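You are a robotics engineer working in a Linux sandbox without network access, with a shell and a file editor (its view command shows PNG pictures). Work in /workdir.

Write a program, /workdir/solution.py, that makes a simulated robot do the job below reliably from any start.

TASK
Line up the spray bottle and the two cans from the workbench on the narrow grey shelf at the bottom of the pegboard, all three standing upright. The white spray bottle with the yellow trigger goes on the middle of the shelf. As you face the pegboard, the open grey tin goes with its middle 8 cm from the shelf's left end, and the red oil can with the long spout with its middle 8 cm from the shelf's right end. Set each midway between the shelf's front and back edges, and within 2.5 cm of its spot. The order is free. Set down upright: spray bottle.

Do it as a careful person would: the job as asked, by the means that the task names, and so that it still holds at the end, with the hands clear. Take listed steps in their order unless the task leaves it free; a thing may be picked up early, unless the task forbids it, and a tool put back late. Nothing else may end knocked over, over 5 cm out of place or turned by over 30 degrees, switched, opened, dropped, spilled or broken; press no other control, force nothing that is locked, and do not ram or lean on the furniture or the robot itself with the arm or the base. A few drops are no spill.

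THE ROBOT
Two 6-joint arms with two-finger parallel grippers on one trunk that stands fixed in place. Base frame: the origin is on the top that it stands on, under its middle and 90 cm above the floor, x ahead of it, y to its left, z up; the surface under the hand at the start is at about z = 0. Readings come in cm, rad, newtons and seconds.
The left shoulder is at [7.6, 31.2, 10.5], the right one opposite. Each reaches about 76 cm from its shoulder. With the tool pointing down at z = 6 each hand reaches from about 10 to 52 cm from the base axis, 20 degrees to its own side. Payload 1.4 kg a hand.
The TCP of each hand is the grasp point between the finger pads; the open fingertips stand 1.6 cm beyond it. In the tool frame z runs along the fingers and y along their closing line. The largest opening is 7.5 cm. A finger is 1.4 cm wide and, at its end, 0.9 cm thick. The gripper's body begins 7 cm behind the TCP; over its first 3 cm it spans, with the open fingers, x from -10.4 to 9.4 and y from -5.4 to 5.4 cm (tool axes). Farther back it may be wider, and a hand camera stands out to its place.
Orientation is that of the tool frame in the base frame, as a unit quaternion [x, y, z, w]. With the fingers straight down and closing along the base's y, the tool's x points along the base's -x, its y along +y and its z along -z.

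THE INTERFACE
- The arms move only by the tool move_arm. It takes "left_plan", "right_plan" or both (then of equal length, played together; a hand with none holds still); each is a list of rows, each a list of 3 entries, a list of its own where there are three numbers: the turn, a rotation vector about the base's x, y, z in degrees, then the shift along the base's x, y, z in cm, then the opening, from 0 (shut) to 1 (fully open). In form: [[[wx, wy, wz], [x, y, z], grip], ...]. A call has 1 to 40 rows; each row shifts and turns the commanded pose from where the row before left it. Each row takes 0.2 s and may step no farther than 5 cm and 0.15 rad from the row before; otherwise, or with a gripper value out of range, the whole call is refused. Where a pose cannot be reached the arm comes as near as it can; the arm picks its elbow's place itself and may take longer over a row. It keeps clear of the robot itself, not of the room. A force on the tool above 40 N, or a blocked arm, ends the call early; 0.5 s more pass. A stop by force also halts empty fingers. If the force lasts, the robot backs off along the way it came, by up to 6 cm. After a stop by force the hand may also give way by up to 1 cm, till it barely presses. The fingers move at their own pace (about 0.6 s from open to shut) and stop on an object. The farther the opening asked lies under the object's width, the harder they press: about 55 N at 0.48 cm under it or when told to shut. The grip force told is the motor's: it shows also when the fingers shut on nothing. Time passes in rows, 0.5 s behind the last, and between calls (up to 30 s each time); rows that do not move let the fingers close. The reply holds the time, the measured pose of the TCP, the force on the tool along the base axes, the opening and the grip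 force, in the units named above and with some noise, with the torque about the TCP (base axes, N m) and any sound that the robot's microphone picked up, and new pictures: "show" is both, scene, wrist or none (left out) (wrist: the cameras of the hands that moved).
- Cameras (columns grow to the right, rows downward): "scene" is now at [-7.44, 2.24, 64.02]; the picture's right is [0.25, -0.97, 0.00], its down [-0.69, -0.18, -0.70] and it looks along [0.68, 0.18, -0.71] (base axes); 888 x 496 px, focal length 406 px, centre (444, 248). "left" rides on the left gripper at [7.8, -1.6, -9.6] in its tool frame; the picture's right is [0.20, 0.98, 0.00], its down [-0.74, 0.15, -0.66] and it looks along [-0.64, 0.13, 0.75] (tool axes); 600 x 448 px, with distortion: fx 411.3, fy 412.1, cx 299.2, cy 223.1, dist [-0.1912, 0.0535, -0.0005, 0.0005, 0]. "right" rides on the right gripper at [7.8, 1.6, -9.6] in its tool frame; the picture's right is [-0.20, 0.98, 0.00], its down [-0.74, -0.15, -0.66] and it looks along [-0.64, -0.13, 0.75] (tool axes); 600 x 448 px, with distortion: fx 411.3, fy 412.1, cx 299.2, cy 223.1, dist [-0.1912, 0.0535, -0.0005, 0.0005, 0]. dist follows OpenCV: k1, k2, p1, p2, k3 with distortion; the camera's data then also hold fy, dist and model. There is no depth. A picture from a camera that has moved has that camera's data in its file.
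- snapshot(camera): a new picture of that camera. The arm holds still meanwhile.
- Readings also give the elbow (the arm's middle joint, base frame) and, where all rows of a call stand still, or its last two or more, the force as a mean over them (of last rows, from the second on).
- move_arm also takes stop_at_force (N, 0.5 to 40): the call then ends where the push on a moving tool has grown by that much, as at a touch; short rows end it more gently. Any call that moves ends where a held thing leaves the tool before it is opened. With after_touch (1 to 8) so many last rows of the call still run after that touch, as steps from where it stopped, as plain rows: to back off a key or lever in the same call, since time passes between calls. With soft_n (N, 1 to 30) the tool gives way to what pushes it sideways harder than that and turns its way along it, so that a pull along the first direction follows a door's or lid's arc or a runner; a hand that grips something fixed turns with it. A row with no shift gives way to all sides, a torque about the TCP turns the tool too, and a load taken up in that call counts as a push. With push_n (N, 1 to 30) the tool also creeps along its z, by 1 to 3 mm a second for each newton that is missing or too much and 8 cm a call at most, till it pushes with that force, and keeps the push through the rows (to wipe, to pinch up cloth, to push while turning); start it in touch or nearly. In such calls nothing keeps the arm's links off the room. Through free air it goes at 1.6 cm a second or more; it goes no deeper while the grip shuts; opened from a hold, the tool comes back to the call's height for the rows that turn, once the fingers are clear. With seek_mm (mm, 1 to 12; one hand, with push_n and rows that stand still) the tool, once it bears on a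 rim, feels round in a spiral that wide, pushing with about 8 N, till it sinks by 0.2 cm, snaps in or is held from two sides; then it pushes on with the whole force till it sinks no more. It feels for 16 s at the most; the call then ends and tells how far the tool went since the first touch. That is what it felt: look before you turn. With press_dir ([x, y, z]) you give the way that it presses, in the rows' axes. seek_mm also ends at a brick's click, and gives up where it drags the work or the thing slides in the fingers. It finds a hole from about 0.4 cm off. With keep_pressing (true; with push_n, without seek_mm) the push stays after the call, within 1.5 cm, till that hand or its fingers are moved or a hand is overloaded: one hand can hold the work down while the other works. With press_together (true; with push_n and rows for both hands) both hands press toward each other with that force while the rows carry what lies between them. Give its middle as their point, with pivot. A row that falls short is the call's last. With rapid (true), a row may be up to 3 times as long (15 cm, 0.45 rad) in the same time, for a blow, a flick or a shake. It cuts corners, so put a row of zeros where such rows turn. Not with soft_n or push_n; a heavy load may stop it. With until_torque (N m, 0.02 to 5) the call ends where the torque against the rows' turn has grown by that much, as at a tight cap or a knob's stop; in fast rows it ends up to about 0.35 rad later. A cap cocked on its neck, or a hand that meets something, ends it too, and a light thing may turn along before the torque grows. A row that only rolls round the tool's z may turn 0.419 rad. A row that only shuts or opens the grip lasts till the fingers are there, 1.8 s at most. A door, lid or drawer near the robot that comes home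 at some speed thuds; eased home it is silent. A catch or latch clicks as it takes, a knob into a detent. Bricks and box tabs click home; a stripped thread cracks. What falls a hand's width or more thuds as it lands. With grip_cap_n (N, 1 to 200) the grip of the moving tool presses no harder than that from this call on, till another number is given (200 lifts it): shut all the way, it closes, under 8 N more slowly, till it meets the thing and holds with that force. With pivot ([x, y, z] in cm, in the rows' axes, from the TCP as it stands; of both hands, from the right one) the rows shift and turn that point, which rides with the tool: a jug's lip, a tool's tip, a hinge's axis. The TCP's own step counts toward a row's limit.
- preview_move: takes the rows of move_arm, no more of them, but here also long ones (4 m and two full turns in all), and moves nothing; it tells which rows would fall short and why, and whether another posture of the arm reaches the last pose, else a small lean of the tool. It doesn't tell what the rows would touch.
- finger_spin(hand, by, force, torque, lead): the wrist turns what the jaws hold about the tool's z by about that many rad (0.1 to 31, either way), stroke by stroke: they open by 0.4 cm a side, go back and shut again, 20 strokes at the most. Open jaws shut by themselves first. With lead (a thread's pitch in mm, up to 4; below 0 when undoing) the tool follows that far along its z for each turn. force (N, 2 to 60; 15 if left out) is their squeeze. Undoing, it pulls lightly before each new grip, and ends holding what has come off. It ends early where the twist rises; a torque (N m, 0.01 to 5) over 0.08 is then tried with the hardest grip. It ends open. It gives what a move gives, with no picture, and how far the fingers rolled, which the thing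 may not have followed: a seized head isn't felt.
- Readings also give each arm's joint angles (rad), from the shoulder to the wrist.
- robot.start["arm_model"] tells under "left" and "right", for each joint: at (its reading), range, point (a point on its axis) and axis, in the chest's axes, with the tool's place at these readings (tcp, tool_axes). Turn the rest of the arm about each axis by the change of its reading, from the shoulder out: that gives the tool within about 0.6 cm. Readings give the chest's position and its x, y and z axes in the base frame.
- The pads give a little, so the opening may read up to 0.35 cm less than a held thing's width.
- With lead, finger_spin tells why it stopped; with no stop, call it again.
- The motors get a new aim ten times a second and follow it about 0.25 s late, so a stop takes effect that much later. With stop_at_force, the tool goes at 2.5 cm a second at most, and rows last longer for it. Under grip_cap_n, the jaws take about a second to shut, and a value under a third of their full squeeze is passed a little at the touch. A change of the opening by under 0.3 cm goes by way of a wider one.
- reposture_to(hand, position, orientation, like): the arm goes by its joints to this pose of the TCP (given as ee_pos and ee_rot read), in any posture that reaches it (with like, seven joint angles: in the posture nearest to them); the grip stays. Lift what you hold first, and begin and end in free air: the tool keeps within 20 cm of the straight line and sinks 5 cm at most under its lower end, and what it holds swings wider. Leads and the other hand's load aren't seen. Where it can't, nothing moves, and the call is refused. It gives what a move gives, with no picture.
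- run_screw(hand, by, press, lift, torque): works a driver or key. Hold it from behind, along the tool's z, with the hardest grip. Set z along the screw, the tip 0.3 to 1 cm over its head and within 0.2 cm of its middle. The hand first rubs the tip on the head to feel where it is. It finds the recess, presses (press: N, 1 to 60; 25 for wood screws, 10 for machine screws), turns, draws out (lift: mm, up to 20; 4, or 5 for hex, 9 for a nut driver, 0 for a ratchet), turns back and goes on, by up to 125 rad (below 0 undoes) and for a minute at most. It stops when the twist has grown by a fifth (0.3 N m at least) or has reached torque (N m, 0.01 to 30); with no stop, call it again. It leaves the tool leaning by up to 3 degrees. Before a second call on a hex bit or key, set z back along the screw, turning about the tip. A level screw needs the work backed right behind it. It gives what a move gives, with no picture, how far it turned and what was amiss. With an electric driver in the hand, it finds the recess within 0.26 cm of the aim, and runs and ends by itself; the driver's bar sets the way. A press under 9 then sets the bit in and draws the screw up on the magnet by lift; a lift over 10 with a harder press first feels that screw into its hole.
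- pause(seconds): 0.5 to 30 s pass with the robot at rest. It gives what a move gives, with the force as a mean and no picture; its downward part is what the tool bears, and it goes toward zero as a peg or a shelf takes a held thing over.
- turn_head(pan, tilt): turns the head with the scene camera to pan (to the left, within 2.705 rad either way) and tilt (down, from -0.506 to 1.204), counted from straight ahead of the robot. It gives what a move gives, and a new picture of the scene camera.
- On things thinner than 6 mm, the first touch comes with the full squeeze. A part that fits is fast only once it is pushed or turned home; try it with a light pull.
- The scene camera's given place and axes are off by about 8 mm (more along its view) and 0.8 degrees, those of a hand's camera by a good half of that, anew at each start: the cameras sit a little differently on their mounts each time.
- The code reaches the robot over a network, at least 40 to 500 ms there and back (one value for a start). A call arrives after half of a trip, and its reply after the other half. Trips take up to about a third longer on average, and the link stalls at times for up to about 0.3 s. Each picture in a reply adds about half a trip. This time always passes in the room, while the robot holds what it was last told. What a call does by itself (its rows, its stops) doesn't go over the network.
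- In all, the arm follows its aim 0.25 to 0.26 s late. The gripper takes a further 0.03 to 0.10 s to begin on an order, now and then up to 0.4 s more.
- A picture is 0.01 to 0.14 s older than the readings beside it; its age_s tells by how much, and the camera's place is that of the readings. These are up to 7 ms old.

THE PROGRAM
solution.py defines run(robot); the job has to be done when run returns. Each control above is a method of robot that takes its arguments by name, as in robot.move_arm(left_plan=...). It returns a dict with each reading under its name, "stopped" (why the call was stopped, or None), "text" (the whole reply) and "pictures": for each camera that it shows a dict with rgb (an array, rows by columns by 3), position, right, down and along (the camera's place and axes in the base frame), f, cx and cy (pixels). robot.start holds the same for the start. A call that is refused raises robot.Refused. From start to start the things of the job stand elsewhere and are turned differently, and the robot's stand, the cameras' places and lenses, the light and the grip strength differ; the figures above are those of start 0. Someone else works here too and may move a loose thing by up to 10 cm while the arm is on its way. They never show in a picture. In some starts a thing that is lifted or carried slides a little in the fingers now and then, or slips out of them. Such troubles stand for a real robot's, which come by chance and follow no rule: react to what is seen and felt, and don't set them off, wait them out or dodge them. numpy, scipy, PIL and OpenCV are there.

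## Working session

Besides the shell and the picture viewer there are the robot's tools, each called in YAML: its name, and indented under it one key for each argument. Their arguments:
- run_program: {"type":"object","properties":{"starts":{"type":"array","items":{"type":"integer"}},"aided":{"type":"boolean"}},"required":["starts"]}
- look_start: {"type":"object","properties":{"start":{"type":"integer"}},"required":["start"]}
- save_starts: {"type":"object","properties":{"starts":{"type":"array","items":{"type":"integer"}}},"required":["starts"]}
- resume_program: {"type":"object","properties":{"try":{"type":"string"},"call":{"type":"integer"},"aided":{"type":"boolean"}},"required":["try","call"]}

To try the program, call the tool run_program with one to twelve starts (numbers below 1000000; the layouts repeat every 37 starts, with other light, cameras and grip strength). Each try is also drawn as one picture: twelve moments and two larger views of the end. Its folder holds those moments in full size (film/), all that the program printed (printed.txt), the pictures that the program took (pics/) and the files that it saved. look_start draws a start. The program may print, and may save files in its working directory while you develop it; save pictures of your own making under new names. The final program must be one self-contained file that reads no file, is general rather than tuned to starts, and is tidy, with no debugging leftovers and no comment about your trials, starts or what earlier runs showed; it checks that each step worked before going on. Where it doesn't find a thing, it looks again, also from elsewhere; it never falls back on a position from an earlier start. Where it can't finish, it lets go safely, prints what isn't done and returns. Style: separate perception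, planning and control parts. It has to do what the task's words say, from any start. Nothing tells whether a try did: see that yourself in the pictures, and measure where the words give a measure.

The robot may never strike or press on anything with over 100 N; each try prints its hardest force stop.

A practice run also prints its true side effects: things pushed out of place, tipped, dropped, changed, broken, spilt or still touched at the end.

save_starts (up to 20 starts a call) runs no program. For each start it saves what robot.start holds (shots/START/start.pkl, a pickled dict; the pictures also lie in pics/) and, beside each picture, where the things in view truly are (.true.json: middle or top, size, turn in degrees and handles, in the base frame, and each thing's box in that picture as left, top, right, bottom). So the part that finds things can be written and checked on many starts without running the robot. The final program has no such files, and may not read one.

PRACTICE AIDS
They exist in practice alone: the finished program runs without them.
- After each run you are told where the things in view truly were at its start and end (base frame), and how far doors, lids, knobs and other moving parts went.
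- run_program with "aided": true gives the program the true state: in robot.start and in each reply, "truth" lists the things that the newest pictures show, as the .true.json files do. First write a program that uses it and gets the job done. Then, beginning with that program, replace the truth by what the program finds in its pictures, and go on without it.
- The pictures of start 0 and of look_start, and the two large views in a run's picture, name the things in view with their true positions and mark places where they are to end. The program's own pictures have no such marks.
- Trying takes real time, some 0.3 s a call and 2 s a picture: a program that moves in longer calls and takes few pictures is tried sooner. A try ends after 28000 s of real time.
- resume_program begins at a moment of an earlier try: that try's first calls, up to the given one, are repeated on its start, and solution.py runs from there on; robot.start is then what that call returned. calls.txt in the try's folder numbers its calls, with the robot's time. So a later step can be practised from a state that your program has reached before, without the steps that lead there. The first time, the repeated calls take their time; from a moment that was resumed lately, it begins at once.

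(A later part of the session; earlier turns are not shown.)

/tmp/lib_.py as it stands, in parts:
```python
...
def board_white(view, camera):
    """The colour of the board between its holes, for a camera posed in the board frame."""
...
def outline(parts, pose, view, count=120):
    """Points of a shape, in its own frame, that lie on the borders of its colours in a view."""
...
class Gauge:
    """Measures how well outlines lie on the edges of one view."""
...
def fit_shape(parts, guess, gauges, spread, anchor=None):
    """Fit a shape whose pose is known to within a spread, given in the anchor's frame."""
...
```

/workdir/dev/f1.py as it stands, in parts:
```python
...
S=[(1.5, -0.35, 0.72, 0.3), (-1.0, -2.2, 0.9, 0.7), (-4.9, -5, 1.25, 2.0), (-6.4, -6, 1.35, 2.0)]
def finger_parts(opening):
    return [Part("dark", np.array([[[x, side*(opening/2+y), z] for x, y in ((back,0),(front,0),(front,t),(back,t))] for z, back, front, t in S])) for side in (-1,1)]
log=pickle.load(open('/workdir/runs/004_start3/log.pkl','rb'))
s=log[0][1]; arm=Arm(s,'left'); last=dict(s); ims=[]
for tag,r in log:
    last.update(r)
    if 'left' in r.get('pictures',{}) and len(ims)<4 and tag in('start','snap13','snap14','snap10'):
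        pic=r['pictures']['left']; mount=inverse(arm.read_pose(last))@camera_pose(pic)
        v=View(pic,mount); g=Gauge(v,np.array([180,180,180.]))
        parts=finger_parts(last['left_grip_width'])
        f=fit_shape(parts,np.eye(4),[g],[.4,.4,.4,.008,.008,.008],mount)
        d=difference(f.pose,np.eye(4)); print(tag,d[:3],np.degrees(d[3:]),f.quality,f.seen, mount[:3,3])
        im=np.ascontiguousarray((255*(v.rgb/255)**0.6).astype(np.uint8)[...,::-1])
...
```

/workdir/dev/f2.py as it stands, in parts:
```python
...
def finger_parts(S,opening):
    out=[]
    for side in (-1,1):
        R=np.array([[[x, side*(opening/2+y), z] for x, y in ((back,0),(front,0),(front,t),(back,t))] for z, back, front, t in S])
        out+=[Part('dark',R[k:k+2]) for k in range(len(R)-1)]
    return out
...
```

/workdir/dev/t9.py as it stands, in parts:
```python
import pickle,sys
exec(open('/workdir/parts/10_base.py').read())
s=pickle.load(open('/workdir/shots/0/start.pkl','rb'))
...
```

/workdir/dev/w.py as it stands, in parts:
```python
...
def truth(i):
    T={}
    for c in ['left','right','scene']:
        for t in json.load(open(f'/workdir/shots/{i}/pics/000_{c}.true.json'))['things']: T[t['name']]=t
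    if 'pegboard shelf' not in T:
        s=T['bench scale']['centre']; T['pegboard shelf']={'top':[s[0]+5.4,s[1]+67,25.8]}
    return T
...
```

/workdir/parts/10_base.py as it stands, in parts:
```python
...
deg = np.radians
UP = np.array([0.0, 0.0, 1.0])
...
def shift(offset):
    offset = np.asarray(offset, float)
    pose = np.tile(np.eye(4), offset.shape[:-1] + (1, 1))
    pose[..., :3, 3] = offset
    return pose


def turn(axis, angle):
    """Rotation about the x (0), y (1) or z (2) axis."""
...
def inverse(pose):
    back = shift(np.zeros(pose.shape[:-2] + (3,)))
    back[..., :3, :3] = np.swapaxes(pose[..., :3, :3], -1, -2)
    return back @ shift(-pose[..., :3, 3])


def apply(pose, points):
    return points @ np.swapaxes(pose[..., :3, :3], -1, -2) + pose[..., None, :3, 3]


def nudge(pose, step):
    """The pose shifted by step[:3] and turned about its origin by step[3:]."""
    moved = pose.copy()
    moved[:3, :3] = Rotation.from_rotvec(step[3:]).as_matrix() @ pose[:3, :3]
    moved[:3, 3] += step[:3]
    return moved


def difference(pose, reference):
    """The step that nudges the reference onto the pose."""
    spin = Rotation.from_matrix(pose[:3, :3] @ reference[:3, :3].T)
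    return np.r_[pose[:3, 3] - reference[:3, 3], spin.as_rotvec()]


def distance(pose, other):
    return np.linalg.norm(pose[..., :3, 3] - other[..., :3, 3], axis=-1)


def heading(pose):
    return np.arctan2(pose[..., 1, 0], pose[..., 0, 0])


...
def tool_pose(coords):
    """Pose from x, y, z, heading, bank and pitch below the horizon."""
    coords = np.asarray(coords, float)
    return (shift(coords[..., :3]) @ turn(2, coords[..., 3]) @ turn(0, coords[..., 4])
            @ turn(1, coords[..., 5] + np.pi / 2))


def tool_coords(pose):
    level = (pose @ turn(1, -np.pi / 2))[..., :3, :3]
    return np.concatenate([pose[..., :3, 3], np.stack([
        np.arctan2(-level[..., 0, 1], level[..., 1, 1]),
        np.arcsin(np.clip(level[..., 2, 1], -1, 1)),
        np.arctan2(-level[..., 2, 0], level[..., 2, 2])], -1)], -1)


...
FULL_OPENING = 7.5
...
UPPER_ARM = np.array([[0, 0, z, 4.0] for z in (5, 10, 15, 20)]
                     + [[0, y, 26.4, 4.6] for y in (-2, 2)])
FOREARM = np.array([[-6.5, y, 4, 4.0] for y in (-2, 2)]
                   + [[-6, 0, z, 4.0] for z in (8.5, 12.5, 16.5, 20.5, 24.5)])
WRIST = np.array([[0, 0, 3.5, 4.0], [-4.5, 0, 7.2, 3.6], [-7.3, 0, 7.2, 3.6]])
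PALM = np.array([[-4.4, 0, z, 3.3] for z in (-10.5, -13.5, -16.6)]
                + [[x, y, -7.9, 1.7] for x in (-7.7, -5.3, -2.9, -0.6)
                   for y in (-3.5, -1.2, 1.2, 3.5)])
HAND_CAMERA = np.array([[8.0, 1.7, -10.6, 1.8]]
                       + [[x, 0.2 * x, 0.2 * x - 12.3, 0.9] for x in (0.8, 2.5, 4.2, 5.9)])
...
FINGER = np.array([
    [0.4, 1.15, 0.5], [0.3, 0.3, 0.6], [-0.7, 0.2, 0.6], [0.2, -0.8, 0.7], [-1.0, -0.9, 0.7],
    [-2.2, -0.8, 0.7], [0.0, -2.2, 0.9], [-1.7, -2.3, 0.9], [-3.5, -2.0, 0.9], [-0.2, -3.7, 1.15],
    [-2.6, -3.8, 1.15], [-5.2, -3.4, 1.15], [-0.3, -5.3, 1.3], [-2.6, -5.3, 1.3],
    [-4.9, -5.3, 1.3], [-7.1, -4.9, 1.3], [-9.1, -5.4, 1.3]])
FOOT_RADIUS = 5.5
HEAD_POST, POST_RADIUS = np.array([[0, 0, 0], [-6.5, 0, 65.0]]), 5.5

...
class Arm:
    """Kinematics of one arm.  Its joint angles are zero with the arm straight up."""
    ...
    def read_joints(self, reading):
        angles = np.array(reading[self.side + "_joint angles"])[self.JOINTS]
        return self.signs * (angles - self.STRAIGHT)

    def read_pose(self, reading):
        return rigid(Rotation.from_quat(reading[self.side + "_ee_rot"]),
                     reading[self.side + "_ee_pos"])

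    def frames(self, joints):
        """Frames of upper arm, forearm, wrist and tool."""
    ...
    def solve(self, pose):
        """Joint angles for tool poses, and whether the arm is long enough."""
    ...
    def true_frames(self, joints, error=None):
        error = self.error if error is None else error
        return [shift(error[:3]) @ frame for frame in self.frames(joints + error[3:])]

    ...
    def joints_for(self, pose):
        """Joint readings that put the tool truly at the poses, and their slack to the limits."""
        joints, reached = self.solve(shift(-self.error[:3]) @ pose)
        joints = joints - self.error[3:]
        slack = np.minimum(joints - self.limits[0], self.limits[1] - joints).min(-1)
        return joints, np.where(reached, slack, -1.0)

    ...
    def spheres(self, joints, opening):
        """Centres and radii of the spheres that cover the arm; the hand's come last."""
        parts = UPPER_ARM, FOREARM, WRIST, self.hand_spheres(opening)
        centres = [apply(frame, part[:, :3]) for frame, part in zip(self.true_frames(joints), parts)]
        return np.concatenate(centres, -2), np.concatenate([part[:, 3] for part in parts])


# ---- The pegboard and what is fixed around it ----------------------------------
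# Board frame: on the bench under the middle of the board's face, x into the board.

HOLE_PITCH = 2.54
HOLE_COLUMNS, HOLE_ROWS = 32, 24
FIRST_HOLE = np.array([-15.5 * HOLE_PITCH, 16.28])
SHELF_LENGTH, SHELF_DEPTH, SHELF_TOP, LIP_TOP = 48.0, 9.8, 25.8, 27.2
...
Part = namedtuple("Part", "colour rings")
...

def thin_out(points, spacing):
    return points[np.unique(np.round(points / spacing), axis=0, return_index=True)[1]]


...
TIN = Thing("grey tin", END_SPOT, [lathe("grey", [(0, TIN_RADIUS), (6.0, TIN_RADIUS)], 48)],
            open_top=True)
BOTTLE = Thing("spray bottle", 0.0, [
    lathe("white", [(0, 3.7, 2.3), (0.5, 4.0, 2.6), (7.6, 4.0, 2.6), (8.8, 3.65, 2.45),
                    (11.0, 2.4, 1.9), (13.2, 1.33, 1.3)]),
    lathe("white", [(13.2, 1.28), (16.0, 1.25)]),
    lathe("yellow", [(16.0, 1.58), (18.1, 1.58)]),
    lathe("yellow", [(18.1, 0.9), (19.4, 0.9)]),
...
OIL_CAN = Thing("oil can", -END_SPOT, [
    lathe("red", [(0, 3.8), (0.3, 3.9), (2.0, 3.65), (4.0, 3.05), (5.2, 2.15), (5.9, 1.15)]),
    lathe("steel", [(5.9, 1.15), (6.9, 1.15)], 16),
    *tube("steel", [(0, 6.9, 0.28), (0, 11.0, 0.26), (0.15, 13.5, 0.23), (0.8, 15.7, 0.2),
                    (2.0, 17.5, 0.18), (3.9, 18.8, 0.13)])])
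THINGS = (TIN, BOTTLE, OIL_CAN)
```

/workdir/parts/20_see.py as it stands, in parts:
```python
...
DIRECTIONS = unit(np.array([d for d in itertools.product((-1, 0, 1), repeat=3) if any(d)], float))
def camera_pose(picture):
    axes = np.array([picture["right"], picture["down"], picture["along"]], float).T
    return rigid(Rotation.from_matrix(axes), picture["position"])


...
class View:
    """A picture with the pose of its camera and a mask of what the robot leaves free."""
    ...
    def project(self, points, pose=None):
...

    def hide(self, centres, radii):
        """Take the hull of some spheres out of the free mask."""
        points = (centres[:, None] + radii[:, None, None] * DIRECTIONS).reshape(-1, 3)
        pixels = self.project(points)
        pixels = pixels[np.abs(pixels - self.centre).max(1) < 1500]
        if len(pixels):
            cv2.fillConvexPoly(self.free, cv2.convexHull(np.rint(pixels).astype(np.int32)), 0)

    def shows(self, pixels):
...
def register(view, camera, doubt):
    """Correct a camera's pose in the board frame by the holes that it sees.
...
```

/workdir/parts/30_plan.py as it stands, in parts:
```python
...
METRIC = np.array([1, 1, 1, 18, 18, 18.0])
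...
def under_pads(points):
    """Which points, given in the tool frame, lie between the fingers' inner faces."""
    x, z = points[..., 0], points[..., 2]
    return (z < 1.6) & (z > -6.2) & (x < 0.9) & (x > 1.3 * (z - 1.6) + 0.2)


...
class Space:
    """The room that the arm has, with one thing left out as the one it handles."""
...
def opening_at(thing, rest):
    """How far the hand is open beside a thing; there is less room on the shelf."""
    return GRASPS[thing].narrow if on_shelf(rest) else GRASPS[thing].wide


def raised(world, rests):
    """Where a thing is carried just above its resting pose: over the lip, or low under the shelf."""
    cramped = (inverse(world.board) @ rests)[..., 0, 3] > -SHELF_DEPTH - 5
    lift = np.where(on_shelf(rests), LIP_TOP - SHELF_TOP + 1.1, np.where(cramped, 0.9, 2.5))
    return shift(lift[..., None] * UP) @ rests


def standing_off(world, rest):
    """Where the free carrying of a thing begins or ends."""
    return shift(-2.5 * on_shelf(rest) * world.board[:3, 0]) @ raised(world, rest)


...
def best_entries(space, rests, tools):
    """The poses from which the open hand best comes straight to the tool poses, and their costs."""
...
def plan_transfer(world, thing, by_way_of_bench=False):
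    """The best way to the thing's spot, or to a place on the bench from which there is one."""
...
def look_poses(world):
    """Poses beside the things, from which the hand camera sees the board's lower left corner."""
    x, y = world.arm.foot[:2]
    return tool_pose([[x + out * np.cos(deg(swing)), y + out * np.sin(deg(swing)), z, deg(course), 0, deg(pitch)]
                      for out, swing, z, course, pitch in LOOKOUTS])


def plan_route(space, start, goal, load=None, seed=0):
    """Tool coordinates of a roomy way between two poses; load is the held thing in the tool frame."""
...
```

View /workdir/v/a.png

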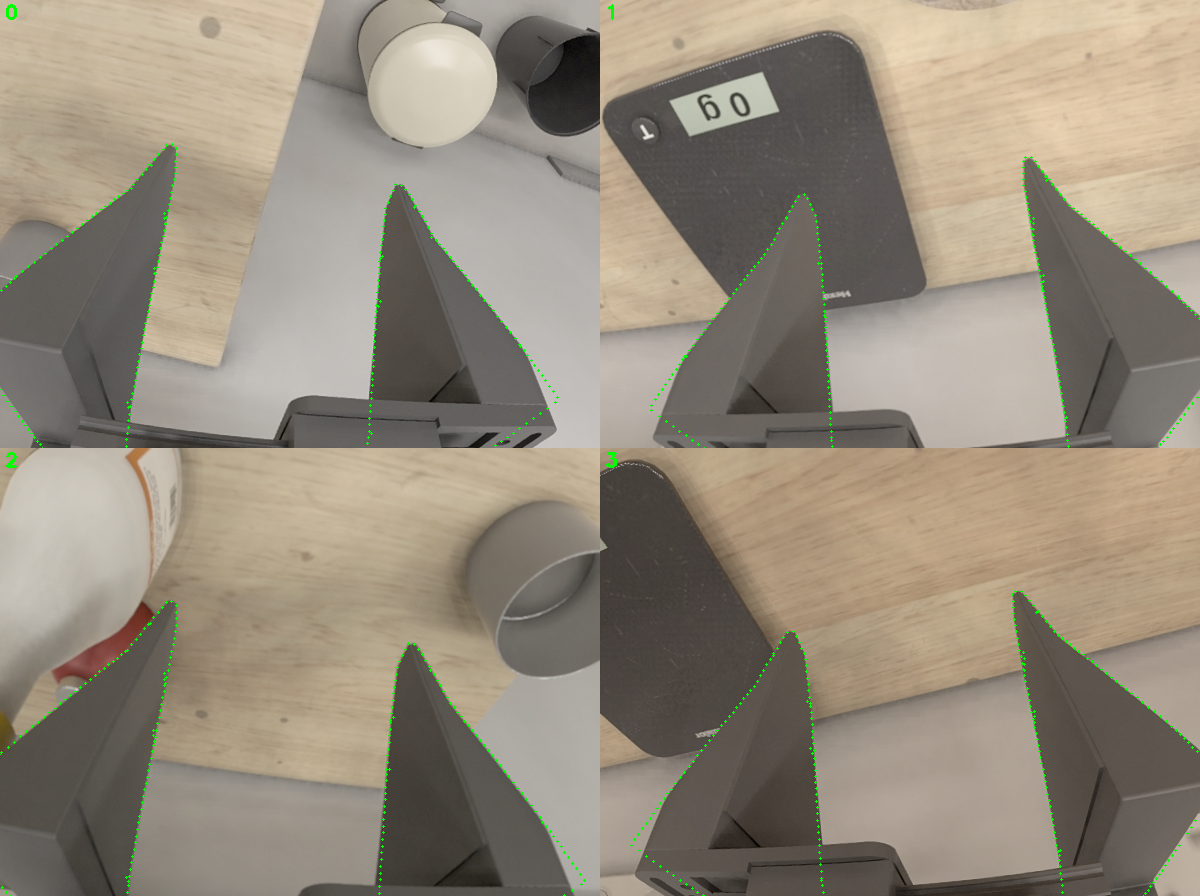

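```bash
cd /workdir && python3 - <<'EOF'
import re
p='parts/10_base.py'; s=open(p).read()
s=s.replace('''FOOT_RADIUS = 5.5
''','''# Cross-sections of a finger: z, its back and front x, and its thickness.
FINGER_SECTIONS = [(1.55, -0.5, 0.58, 0.27), (0.1, -1.76, 0.75, 0.4), (-1.3, -2.73, 0.83, 0.57),
                   (-5.0, -4.72, 0.96, 1.94), (-6.5, -6.2, 1.17, 1.94)]
FOOT_RADIUS = 5.5
''')
s=s.replace('''def thin_out(points, spacing):''','''def finger_parts(opening):
    fingers = np.array([[[(x, side * (opening / 2 + y), z)
                          for x, y in ((back, 0), (front, 0), (front, thickness), (back, thickness))]
                         for z, back, front, thickness in FINGER_SECTIONS] for side in (-1, 1)])
    return [Part("dark", rings[k:k + 2]) for rings in fingers for k in range(len(rings) - 1)]


def box_corners(box):
    return np.array(list(itertools.product(box[0:2], box[2:4], box[4:6])), float)


def thin_out(points, spacing):''')
s=s.replace('''        centres = [apply(frame, part[:, :3]) for frame, part in zip(self.true_frames(joints), parts)]
        return np.concatenate(centres, -2), np.concatenate([part[:, 3] for part in parts])
''','''        centres = [apply(frame, part[:, :3]) for frame, part in zip(self.true_frames(joints), parts)]
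        return np.concatenate(centres, -2), np.concatenate([part[:, 3] for part in parts])

    def pieces(self, reading):
        """The spheres that cover the arm at a reading, in groups with a convex outline."""
        centres, radii = self.spheres(self.read_joints(reading), reading[self.side + "_grip_width"])
        ends = np.cumsum([len(UPPER_ARM), len(FOREARM), len(WRIST), 3, len(PALM) - 3,
                          len(HAND_CAMERA), len(FINGER)])
        return list(zip(np.split(centres, ends), np.split(radii, ends)))
''')
open(p,'w').write(s)
p='parts/20_see.py'; s=open(p).read()
s=s.replace('''    def hide(self, centres, radii):
        """Take the hull of some spheres out of the free mask."""
        points = (centres[:, None] + radii[:, None, None] * DIRECTIONS).reshape(-1, 3)
        pixels = self.project(points)
        pixels = pixels[np.abs(pixels - self.centre).max(1) < 1500]
        if len(pixels):
            cv2.fillConvexPoly(self.free, cv2.convexHull(np.rint(pixels).astype(np.int32)), 0)
''','''    def hide(self, centres, radii, free=None):
        """Take the hull of some spheres out of the free mask, or out of a copy of it."""
        points = (centres[:, None] + np.reshape(radii, (-1, 1, 1)) * DIRECTIONS).reshape(-1, 3)
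        local = apply(inverse(self.pose), points)
        pixels = self.project(points[local[:, 2] > 0.45 * np.hypot(local[:, 0], local[:, 1])])
        if len(pixels):
            hull = cv2.convexHull(np.rint(pixels).astype(np.int32))
            cv2.fillConvexPoly(self.free if free is None else free, hull, 0)
''')
open(p,'w').write(s)
p='parts/30_plan.py'; s=open(p).read()
s=s.replace("(x > 1.3 * (z - 1.6) + 0.2)","(x > 0.8 * (z - 1.6) - 0.2)")
open(p,'w').write(s)
EOF
cat > parts/24_world.py <<'EOF'


# ---- What is known of the scene ------------------------------------------------

# How far off the arm's foot and joints may be at first, and how much that changes on a long move.
ARM_DOUBT = np.r_[1.0, 1.0, 0.4, deg([1.5, 1.0, 1.0, 1.5, 2.0, 3.0])]
ARM_DRIFT = np.r_[0.1, 0.1, 0.1, deg([0.3, 0.4, 0.4, 0.7, 0.9, 1.3])]
MOUNT_DOUBT = np.r_[0.3, 0.3, 0.55, deg([0.45, 0.45, 0.5])]
HOLE_NOISE = np.r_[0.05, 0.05, 0.05, deg([0.1, 0.1, 0.1])]
FINGER_RAIL = [-9.0, 1.0, -5.8, 5.8, -8.0, -6.4]
BOARD_GUESS = shift([55.0, 30.0, 0.0])


class World:
    """The poses of the board and the things, and the errors of the arm and its camera."""

    def __init__(self, start):
        self.arm, self.idle_arm = Arm(start, "left"), Arm(start, "right")
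        self.idle_spheres = np.vstack([np.c_[piece] for piece in self.idle_arm.pieces(start)])
        self.board, self.poses = None, {}
        self.head_error = np.eye(4)
        self.mount = None
        self.arm_covariance, self.last_joints = np.diag(ARM_DOUBT ** 2), None
        self.whites = {}

    def tool(self, reading):
        return self.arm.true_pose(self.arm.read_pose(reading))

    def gauge(self, name, view):
        white = board_white(view, inverse(self.board) @ view.pose)
        if white is None:
            white = self.whites.get(name, np.full(3, 1.2 * np.median(view.rgb)))
        self.whites[name] = white
        return Gauge(view, white)

    def head_gauge(self, reading):
        """The head camera's picture, lined up with the board; None while the board is not found."""
        picture = reading["pictures"]["scene"]
        told = camera_pose(picture)
        view = View(picture, told @ self.head_error)
        for centres, radii in self.arm.pieces(reading) + self.idle_arm.pieces(reading):
            view.hide(centres, radii + 0.5)
        if self.board is None:
            found = register(view, inverse(BOARD_GUESS) @ view.pose, (10, 1.5))
            if found is None:
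                return None
            board = told @ inverse(found[0])
            ground = apply(board, found[0][:3, 3] * [1, 1, 0] + [35, 10, 0])[0]
            self.board = turn(2, heading(board))
            self.board[:2, 3] = (ground - apply(self.board, found[0][:3, 3] + [35, 10, 0])[0])[:2]
        else:
            found = register(view, inverse(self.board) @ view.pose, (0.6, 0.6))
        if found is not None and found[2] >= 60:
            view.pose = self.board @ found[0]
            self.head_error = inverse(told) @ view.pose
        return self.gauge("scene", view)

    def calibrate_mount(self, reading):
        """Find how the hand camera sits on the gripper from the outline of the fingers."""
        picture = reading["pictures"][self.arm.side]
        told = inverse(self.arm.read_pose(reading)) @ camera_pose(picture)
        view = View(picture, told)
        view.hide(box_corners(FINGER_RAIL), 0.6)
        gauge = Gauge(view, np.percentile(view.rgb, 70, axis=(0, 1)))
        fit = fit_shape(finger_parts(reading[self.arm.side + "_grip_width"]), np.eye(4), [gauge],
                        MOUNT_DOUBT, told)
        self.mount = inverse(fit.pose) @ told
        return fit.quality

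    def hand_gauge(self, reading):
        """The hand camera's picture; the holes in it correct the arm's error."""
        view = View(reading["pictures"][self.arm.side], self.mount)
        view.hide(box_corners(FINGER_RAIL), 0.15)
        for part in finger_parts(reading[self.arm.side + "_grip_width"]):
            view.hide(part.rings.reshape(-1, 3), 0.12)
        joints = self.arm.solve(self.arm.read_pose(reading))[0]
        if self.last_joints is not None:
            moved = np.linalg.norm(joints - self.last_joints)
            self.arm_covariance += np.diag(ARM_DRIFT ** 2) * min(1.0, 0.15 + moved)
        self.last_joints = joints

        def camera(error):
            return inverse(self.board) @ self.arm.true_frames(joints, error)[-1] @ self.mount

        expected = camera(self.arm.error)
        slopes = np.array([difference(camera(self.arm.error + 1e-4 * step), expected)
                           for step in np.eye(9)]).T / 1e-4
        spread = slopes @ self.arm_covariance @ slopes.T
        found = register(view, expected, np.sqrt(np.diag(spread)[1:3]) + 0.2)
        self.holes = 0
        if found is not None:
            self.holes = found[2]
            noise = np.linalg.inv(found[1]) + np.diag(HOLE_NOISE ** 2)
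            gain = self.arm_covariance @ slopes.T @ np.linalg.inv(spread + noise)
            before = self.arm.error
            for _ in range(3):
                miss = difference(found[0], camera(self.arm.error))
                self.arm.error = before + gain @ (miss + slopes @ (self.arm.error - before))
            self.arm_covariance -= gain @ slopes @ self.arm_covariance
        view.pose = self.board @ camera(self.arm.error)
        return self.gauge(self.arm.side, view)
EOF
cat > parts/40_hand.py <<'EOF'


# =============================================================================
# Control
# =============================================================================

class Mishap(Exception):
    """A step did not work."""


class Hand:
    """Moves the working arm through true poses and keeps its latest readings."""

    MOST_ROWS = 40

    def __init__(self, robot, arm):
        self.robot, self.arm = robot, arm
        self.reading = dict(robot.start)
        self.command = arm.read_pose(self.reading)
        self.opening = FULL_OPENING
        # The soft joints come to rest short of the command, which therefore lies this much beyond.
        self.lead = np.zeros(6)

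    def sensed(self, name):
        return self.reading[f"{self.arm.side}_{name}"]

    @property
    def pose(self):
        return self.arm.true_pose(self.arm.read_pose(self.reading))

    def play(self, commands, **options):
        """Send commanded poses as rows."""
        for first in range(0, len(commands), self.MOST_ROWS):
            rows = []
            for command in commands[first:first + self.MOST_ROWS]:
                step = difference(command, self.command)
                rows.append([np.degrees(step[3:]).tolist(), step[:3].tolist(), self.opening / FULL_OPENING])
                self.command = command
            self.reading.update(self.robot.move_arm(**{self.arm.side + "_plan": rows}, **options))
            reached = self.arm.read_pose(self.reading)
            if self.reading["stopped"] or np.linalg.norm(difference(reached, self.command) * METRIC) > 4:
                self.command, self.lead = reached, np.zeros(6)
                raise Mishap(f"the arm was stopped ({self.reading['stopped']})")

    def follow(self, path, pace, **options):
        """Go through tool coordinates, easing in and out, at up to pace cm a row."""
        path = np.vstack([tool_coords(self.pose), path])
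        path[:, 3:] = np.unwrap(path[:, 3:], axis=0)
        way = np.r_[0, np.cumsum(np.linalg.norm(np.diff(path, axis=0) * METRIC, axis=1))]
        count = int(way[-1] / pace) + 3
        speed = np.minimum(np.minimum(np.arange(count) + 0.5, count - 0.5 - np.arange(count)), 2.5)
        stops = way[-1] * np.cumsum(speed) / speed.sum()
        poses = tool_pose(np.stack([np.interp(stops, way, column) for column in path.T], -1))
        aims = self.arm.frames(self.arm.joints_for(poses)[0])[-1]
        lag = difference(self.command, self.arm.read_pose(self.reading))
        self.play([nudge(aim, self.lead + (lag - self.lead) * (1 - stop / (way[-1] + 1e-9)))
                   for aim, stop in zip(aims, stops)], **options)

    def move(self, pose, pace=1.0, tolerance=0.25, **options):
        """Go straight to a pose and make up for what the soft joints leave."""
        self.follow(tool_coords(pose), pace, **options)
        self.settle(pose, tolerance)

    def settle(self, pose, tolerance):
        for _ in range(3):
            miss = difference(pose, self.pose)
            if np.linalg.norm(miss * METRIC * [1, 1, 1, 0.6, 0.6, 0.6]) < tolerance:
                return
            self.lead = np.clip(self.lead + 0.8 * miss, -1.2 / METRIC, 1.2 / METRIC)
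            aim = nudge(self.arm.frames(self.arm.joints_for(pose)[0])[-1], self.lead)
            self.play([nudge(self.command, 0.5 * difference(aim, self.command)), aim])

    def set_opening(self, opening, **options):
        self.opening = opening
        self.play([self.command] * 2, **options)

    def look(self, cameras):
        self.play([self.command], show=cameras)
        return self.reading
EOF
cat > dev/x1.py <<'EOF'


# ---- dev: first physics trial with the true poses
import pickle, time
NAMES={'nut tin':TIN,'degreaser spray bottle':BOTTLE,'oil can':OIL_CAN}
def true_pose(th,t):
    P=shift([t['centre'][0],t['centre'][1],t['foot_top_z'][0]])@turn(2,deg(t['yaw']))
    return P@shift([0.9,0,0]) if th is BOTTLE else P
class Spy:
    def __init__(s,robot): s.r=robot; s.start=robot.start; s.Refused=robot.Refused; s.log=[('start',robot.start)]; s.tag=''; s.truth={}; s.note(robot.start)
    def note(s,r):
        t=r.get('truth') or []
        if isinstance(t,dict): t=t.get('things',[])
        for x in t: s.truth[x['name']]=x
    def __getattr__(s,n):
        def f(**k):
            r=getattr(s.r,n)(**k); s.log.append((s.tag,r)); s.note(r); return r
        return f
def co(P):
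    c=tool_coords(P); c[3:]=np.degrees(c[3:]); return c
def run(robot):
    np.set_printoptions(suppress=True,precision=2,linewidth=200)
    spy=Spy(robot); w=World(robot.start); h=Hand(spy,w.arm)
    def say(tag,target=None):
        print(len(spy.log)-1,tag,'t',h.reading['t'],co(h.pose),'miss',None if target is None else difference(target,h.pose)*[1,1,1,57.3,57.3,57.3],'lead',h.lead[:3],'F',h.sensed('contact_force'),'w',h.sensed('grip_width'),h.sensed('grasp_force'))
    def look(tag,th=None,cams='both'):
        spy.tag=tag; r=h.look(cams); spy.tag=''; before=h.pose; w.hand_gauge(r)
        d=difference(h.pose,before)*[1,1,1,57.3,57.3,57.3]
        t=[spy.truth[n] for n,x in NAMES.items() if x is th]
        print('   look',tag,'holes',w.holes,'corr',d,'err',w.arm.error[:3],np.degrees(w.arm.error[3:]).round(1),[(x['centre'],x['yaw'],x.get('tilt'),x['foot_top_z']) for x in t])
    def poses():
        for n,th in NAMES.items(): w.poses[th]=true_pose(th,spy.truth[n])
    def travel(goal,sp,load=None,pace=2.0):
        p=plan_route(sp,h.pose,goal,load)
        if p is None: raise Mishap('no route')
        h.follow(p[1:],pace); h.settle(goal,0.4)
    try:
        h.reading.update(spy.turn_head(pan=0.35,tilt=0.7))
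        w.head_gauge(h.reading); t=spy.truth['pegboard shelf']['top']; print('board',w.board[:3,3],np.degrees(heading(w.board)),t)
        w.board=shift([t[0]+5,t[1],0]); poses()
        home=look_poses(w)[0]; travel(home,Space(w,7.5)); say('home',home)
        spy.tag='cal'; print('mount',w.calibrate_mount(h.look('wrist')),w.mount[:3,3]); look('home')
        todo=list(THINGS)
        for attempt in range(6):
            if not todo: break
            poses()
            pl=[p for p in (plan_transfer(w,t) for t in todo) if p] or [p for p in (plan_transfer(w,t,True) for t in todo) if p]
            if not pl: print('STUCK'); break
            p=min(pl,key=lambda p:p.cost); th=p.thing; rest=w.poses[th]; pick=rest@p.grasp; op=opening_at(th,rest)
            print('==',th.name,p.cost,co(pick),co(p.target@p.grasp),p.width)
            h.set_opening(op)
            ent=best_entries(Space(w,op,th),rest[None],pick[None])[0][0]
            travel(ent,Space(w,op)); say('entry',ent); look('entry',th); poses()
            if distance(rest,w.poses[th])>1: print('MOVED'); continue
            mid=tool_pose((tool_coords(ent)+tool_coords(pick))/2); h.move(mid); say('mid',mid); look('mid',th,'wrist')
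            h.move(pick); say('pick',pick); look('pick',th,'wrist'); h.settle(pick,0.2); say('pick',pick)
            h.set_opening(0); say('shut'); look('shut',th,'wrist')
            up=raised(w,rest)@p.grasp; h.move(up,0.6); say('up',up); look('up',th)
            off=standing_off(w,p.target)@p.grasp
            travel(off,Space(w,p.width,th),inverse(p.grasp),1.5); say('off',off); look('off',th)
            over=raised(w,p.target)@p.grasp; h.move(over,0.6); say('over',over); look('over',th,'wrist')
            place=p.target@p.grasp
            for dz in (0.6,0.2,-0.1,-0.4):
                g=shift(dz*UP)@place; h.follow(tool_coords(g),0.5); say('down',g)
            look('down',th)
            op=opening_at(th,p.target); h.set_opening(op); say('open'); w.poses[th]=p.target
            ex=best_entries(Space(w,op,th),p.target[None],place[None])[0][0]
            h.move(ex,0.8,1); say('exit',ex); look('exit',th); poses()
            travel(home,Space(w,op)); look('home',th)
            if p.final: todo.remove(th)
    except Mishap as e: print('MISHAP',e,h.reading['text'])
    finally: pickle.dump(spy.log,open('log.pkl','wb'))
EOF
cat parts/[1234]*.py dev/x1.py > solution.py && python3 -c "import solution" 
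```

```text
(no output)
```

run_program:
  starts: [0]
  aided: true

```text
start 0: the program ran to its end; ended at 196 s after 104 calls; force stops 0; side effects: none; picture: runs/005_start0/film.png
truly, at the start (base frame, cm): degreaser spray bottle middle [33.8, 23.0, 11.2], turned 5.0 degrees; pegboard shelf top [47.7, 27.0, 25.8], turned -90.0 degrees; nut tin middle [46.8, 35.2, 3.0], turned 96.0 degrees; oil can middle [33.8, -3.0, 9.4], turned -1.0 degrees; clogged sanding disc middle [25.0, -24.5, 0.1], turned -60.0 degrees; bench scale middle [42.3, -40.0, 0.9], turned -90.0 degrees; bench scale tare button middle [33.7, -45.5, 1.9], slid to -0.0 (shut 0.0, open 0.2); degreaser spray bottle trigger middle [30.7, 22.7, 18.0], turned to -0.0 degrees (shut 0.0, open 20.0); ink pad lid middle [31.6, -58.9, 0.2], turned to 180.0 degrees (shut 0.0, open 180.0)
truly, at the end (base frame, cm): degreaser spray bottle middle [47.5, 26.9, 37.0], turned 0.0 degrees; pegboard shelf top [47.7, 27.0, 25.8], turned -90.0 degrees; nut tin middle [48.0, 43.5, 28.8], turned 116.0 degrees; oil can middle [47.9, 11.1, 35.2], turned 59.0 degrees; clogged sanding disc middle [25.0, -24.5, 0.1], turned -60.0 degrees; bench scale middle [42.3, -40.0, 0.9], turned -90.0 degrees; bench scale tare button middle [33.7, -45.5, 1.9], slid to -0.0 (shut 0.0, open 0.2); degreaser spray bottle trigger middle [44.5, 26.9, 43.8], turned to -0.0 degrees (shut 0.0, open 20.0); ink pad lid middle [31.6, -58.9, 0.2], turned to 180.0 degrees (shut 0.0, open 180.0)
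truly, parts that move: bench scale tare button slides from 0 (shut) to 2 (open) mm: -0 at the start, -0 to -0 on the way, -0 at the end; degreaser spray bottle trigger turns from 0 (shut) to 20 (open) degrees: -0 at the start, -0 to -0 on the way, -0 at the end; ink pad lid turns from 0 (shut) to 180 (open) degrees: 180 at the start, 180 to 180 on the way, 180 at the end; socket switch turns from -7 (shut) to 7 (open) degrees: -7 at the start, -7 to -7 on the way, -7 at the end; second socket switch turns from -7 (shut) to 7 (open) degrees: 7 at the start, 7 to 7 on the way, 7 at the end
 -0.09  0.15] F [-1.9, -1.6, 0.3] w 0.75 54.7
   look shut holes 0 corr [0. 0. 0. 0. 0. 0.] err [ 0.41  0.23 -0.27] [ 0.4  0.5 -0.6  2.   0.4 -4.1] [([47.6, 35.3, 3.1], 105.0, 1, [0.0, 6.2])]
85 up t 157.6 [47.13 39.36  6.28  6.19 -0.04 30.02] miss [-0.07 -0.01 -0.08  0.04 -0.02 -0.19] lead [ 0.44 -0.03  0.68] F [-2.7, -1.0, -2.4] w 0.75 55.0
   look up holes 0 corr [0. 0. 0. 0. 0. 0.] err [ 0.41  0.23 -0.27] [ 0.4  0.5 -0.6  2.   0.4 -4.1] [([47.5, 35.3, 3.8], 105.0, 1, [0.7, 6.9])]
87 off t 168.4 [45.04 47.12 33.53 14.9  -0.34 30.13] miss [-0.03  0.02  0.07  0.36 -0.04  0.1 ] lead [ 0.44 -0.03  0.68] F [2.0, 0.5, -0.6] w 0.69 54.7
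   look off holes 52 corr [ 0.06 -0.12 -0.01 -0.47 -0.1   0.08] err [ 0.42  0.22 -0.26] [ 0.3  0.5 -0.6  2.   0.5 -4.6] [([46.1, 43.3, 31.0], 115.0, 3, [27.7, 34.3])]
92 over t 175.1 [47.35 47.02 33.3  15.14  0.32 30.79] miss [ 0.16  0.12  0.3  -0.11 -0.84 -0.15] lead [0.9  0.08 1.2 ] F [-2.1, 1.8, 1.9] w 0.69 55.2
   look over holes 48 corr [-0.08  0.08  0.01  0.05  0.08  0.06] err [ 0.43  0.24 -0.25] [ 0.5  0.4 -0.6  2.1  0.5 -4.5] [([48.2, 43.5, 30.7], 115.0, 3, [27.4, 33.9])]
94 down t 178.1 [47.22 47.11 31.61 15.47  0.61 30.65] miss [ 0.28  0.03  0.09 -0.42 -0.79 -0.47] lead [0.9  0.08 1.2 ] F [-3.3, 2.9, 4.9] w 0.69 55.1
95 down t 179.6 [47.2  47.16 31.5  15.52  0.65 30.23] miss [ 0.31 -0.02 -0.2  -0.57 -0.39 -0.52] lead [0.9  0.08 1.2 ] F [-3.9, 1.7, 7.3] w 0.69 54.5
96 down t 181.1 [47.13 47.24 31.44 15.56  0.64 29.55] miss [ 0.38 -0.1  -0.44 -0.74  0.26 -0.55] lead [0.9  0.08 1.2 ] F [-7.0, -0.5, 9.3] w 0.69 55.4
97 down t 182.7 [47.13 47.23 31.38 15.55  0.61 29.3 ] miss [ 0.38 -0.09 -0.68 -0.77  0.52 -0.54] lead [0.9  0.08 1.2 ] F [-10.1, 1.4, 11.8] w 0.69 54.7
   look down holes 42 corr [-0.07  0.02  0.2   0.16 -0.24  0.19] err [ 0.41  0.23 -0.24] [ 0.5  0.3 -0.7  2.1  0.3 -4.6] [([48.1, 43.6, 29.1], 116.0, 4, [25.7, 32.4])]
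99 open t 185.2 [48.01 47.53 31.97 15.57  0.85 26.83] miss None lead [0.9  0.08 1.2 ] F [-0.6, -0.1, 3.0] w 3.2 0.1
101 exit t 188.6 [47.7  47.18 36.29 15.01 -0.34 29.17] miss [-0.19 -0.04 -0.39  0.11  0.89 -0.01] lead [ 0.14 -0.12  0.17] F [1.3, 0.0, 2.2] w 3.2 0.0
   look exit holes 53 corr [ 0.21 -0.22 -0.12 -0.14 -0.08 -0.41] err [ 0.41  0.18 -0.3 ] [ 0.2  0.5 -0.7  1.9  0.5 -4.6] [([48.0, 43.5, 28.8], 116.0, 0, [25.8, 31.8])]
   look home holes 99 corr [ 0.01  0.04  0.13 -0.27 -0.4  -0.25] err [ 0.24  0.21 -0.24] [ 0.2  0.7 -0.9  1.8  1.1 -4.7] [([48.0, 43.5, 28.8], 116.0, 0, [25.8, 31.8])]
```

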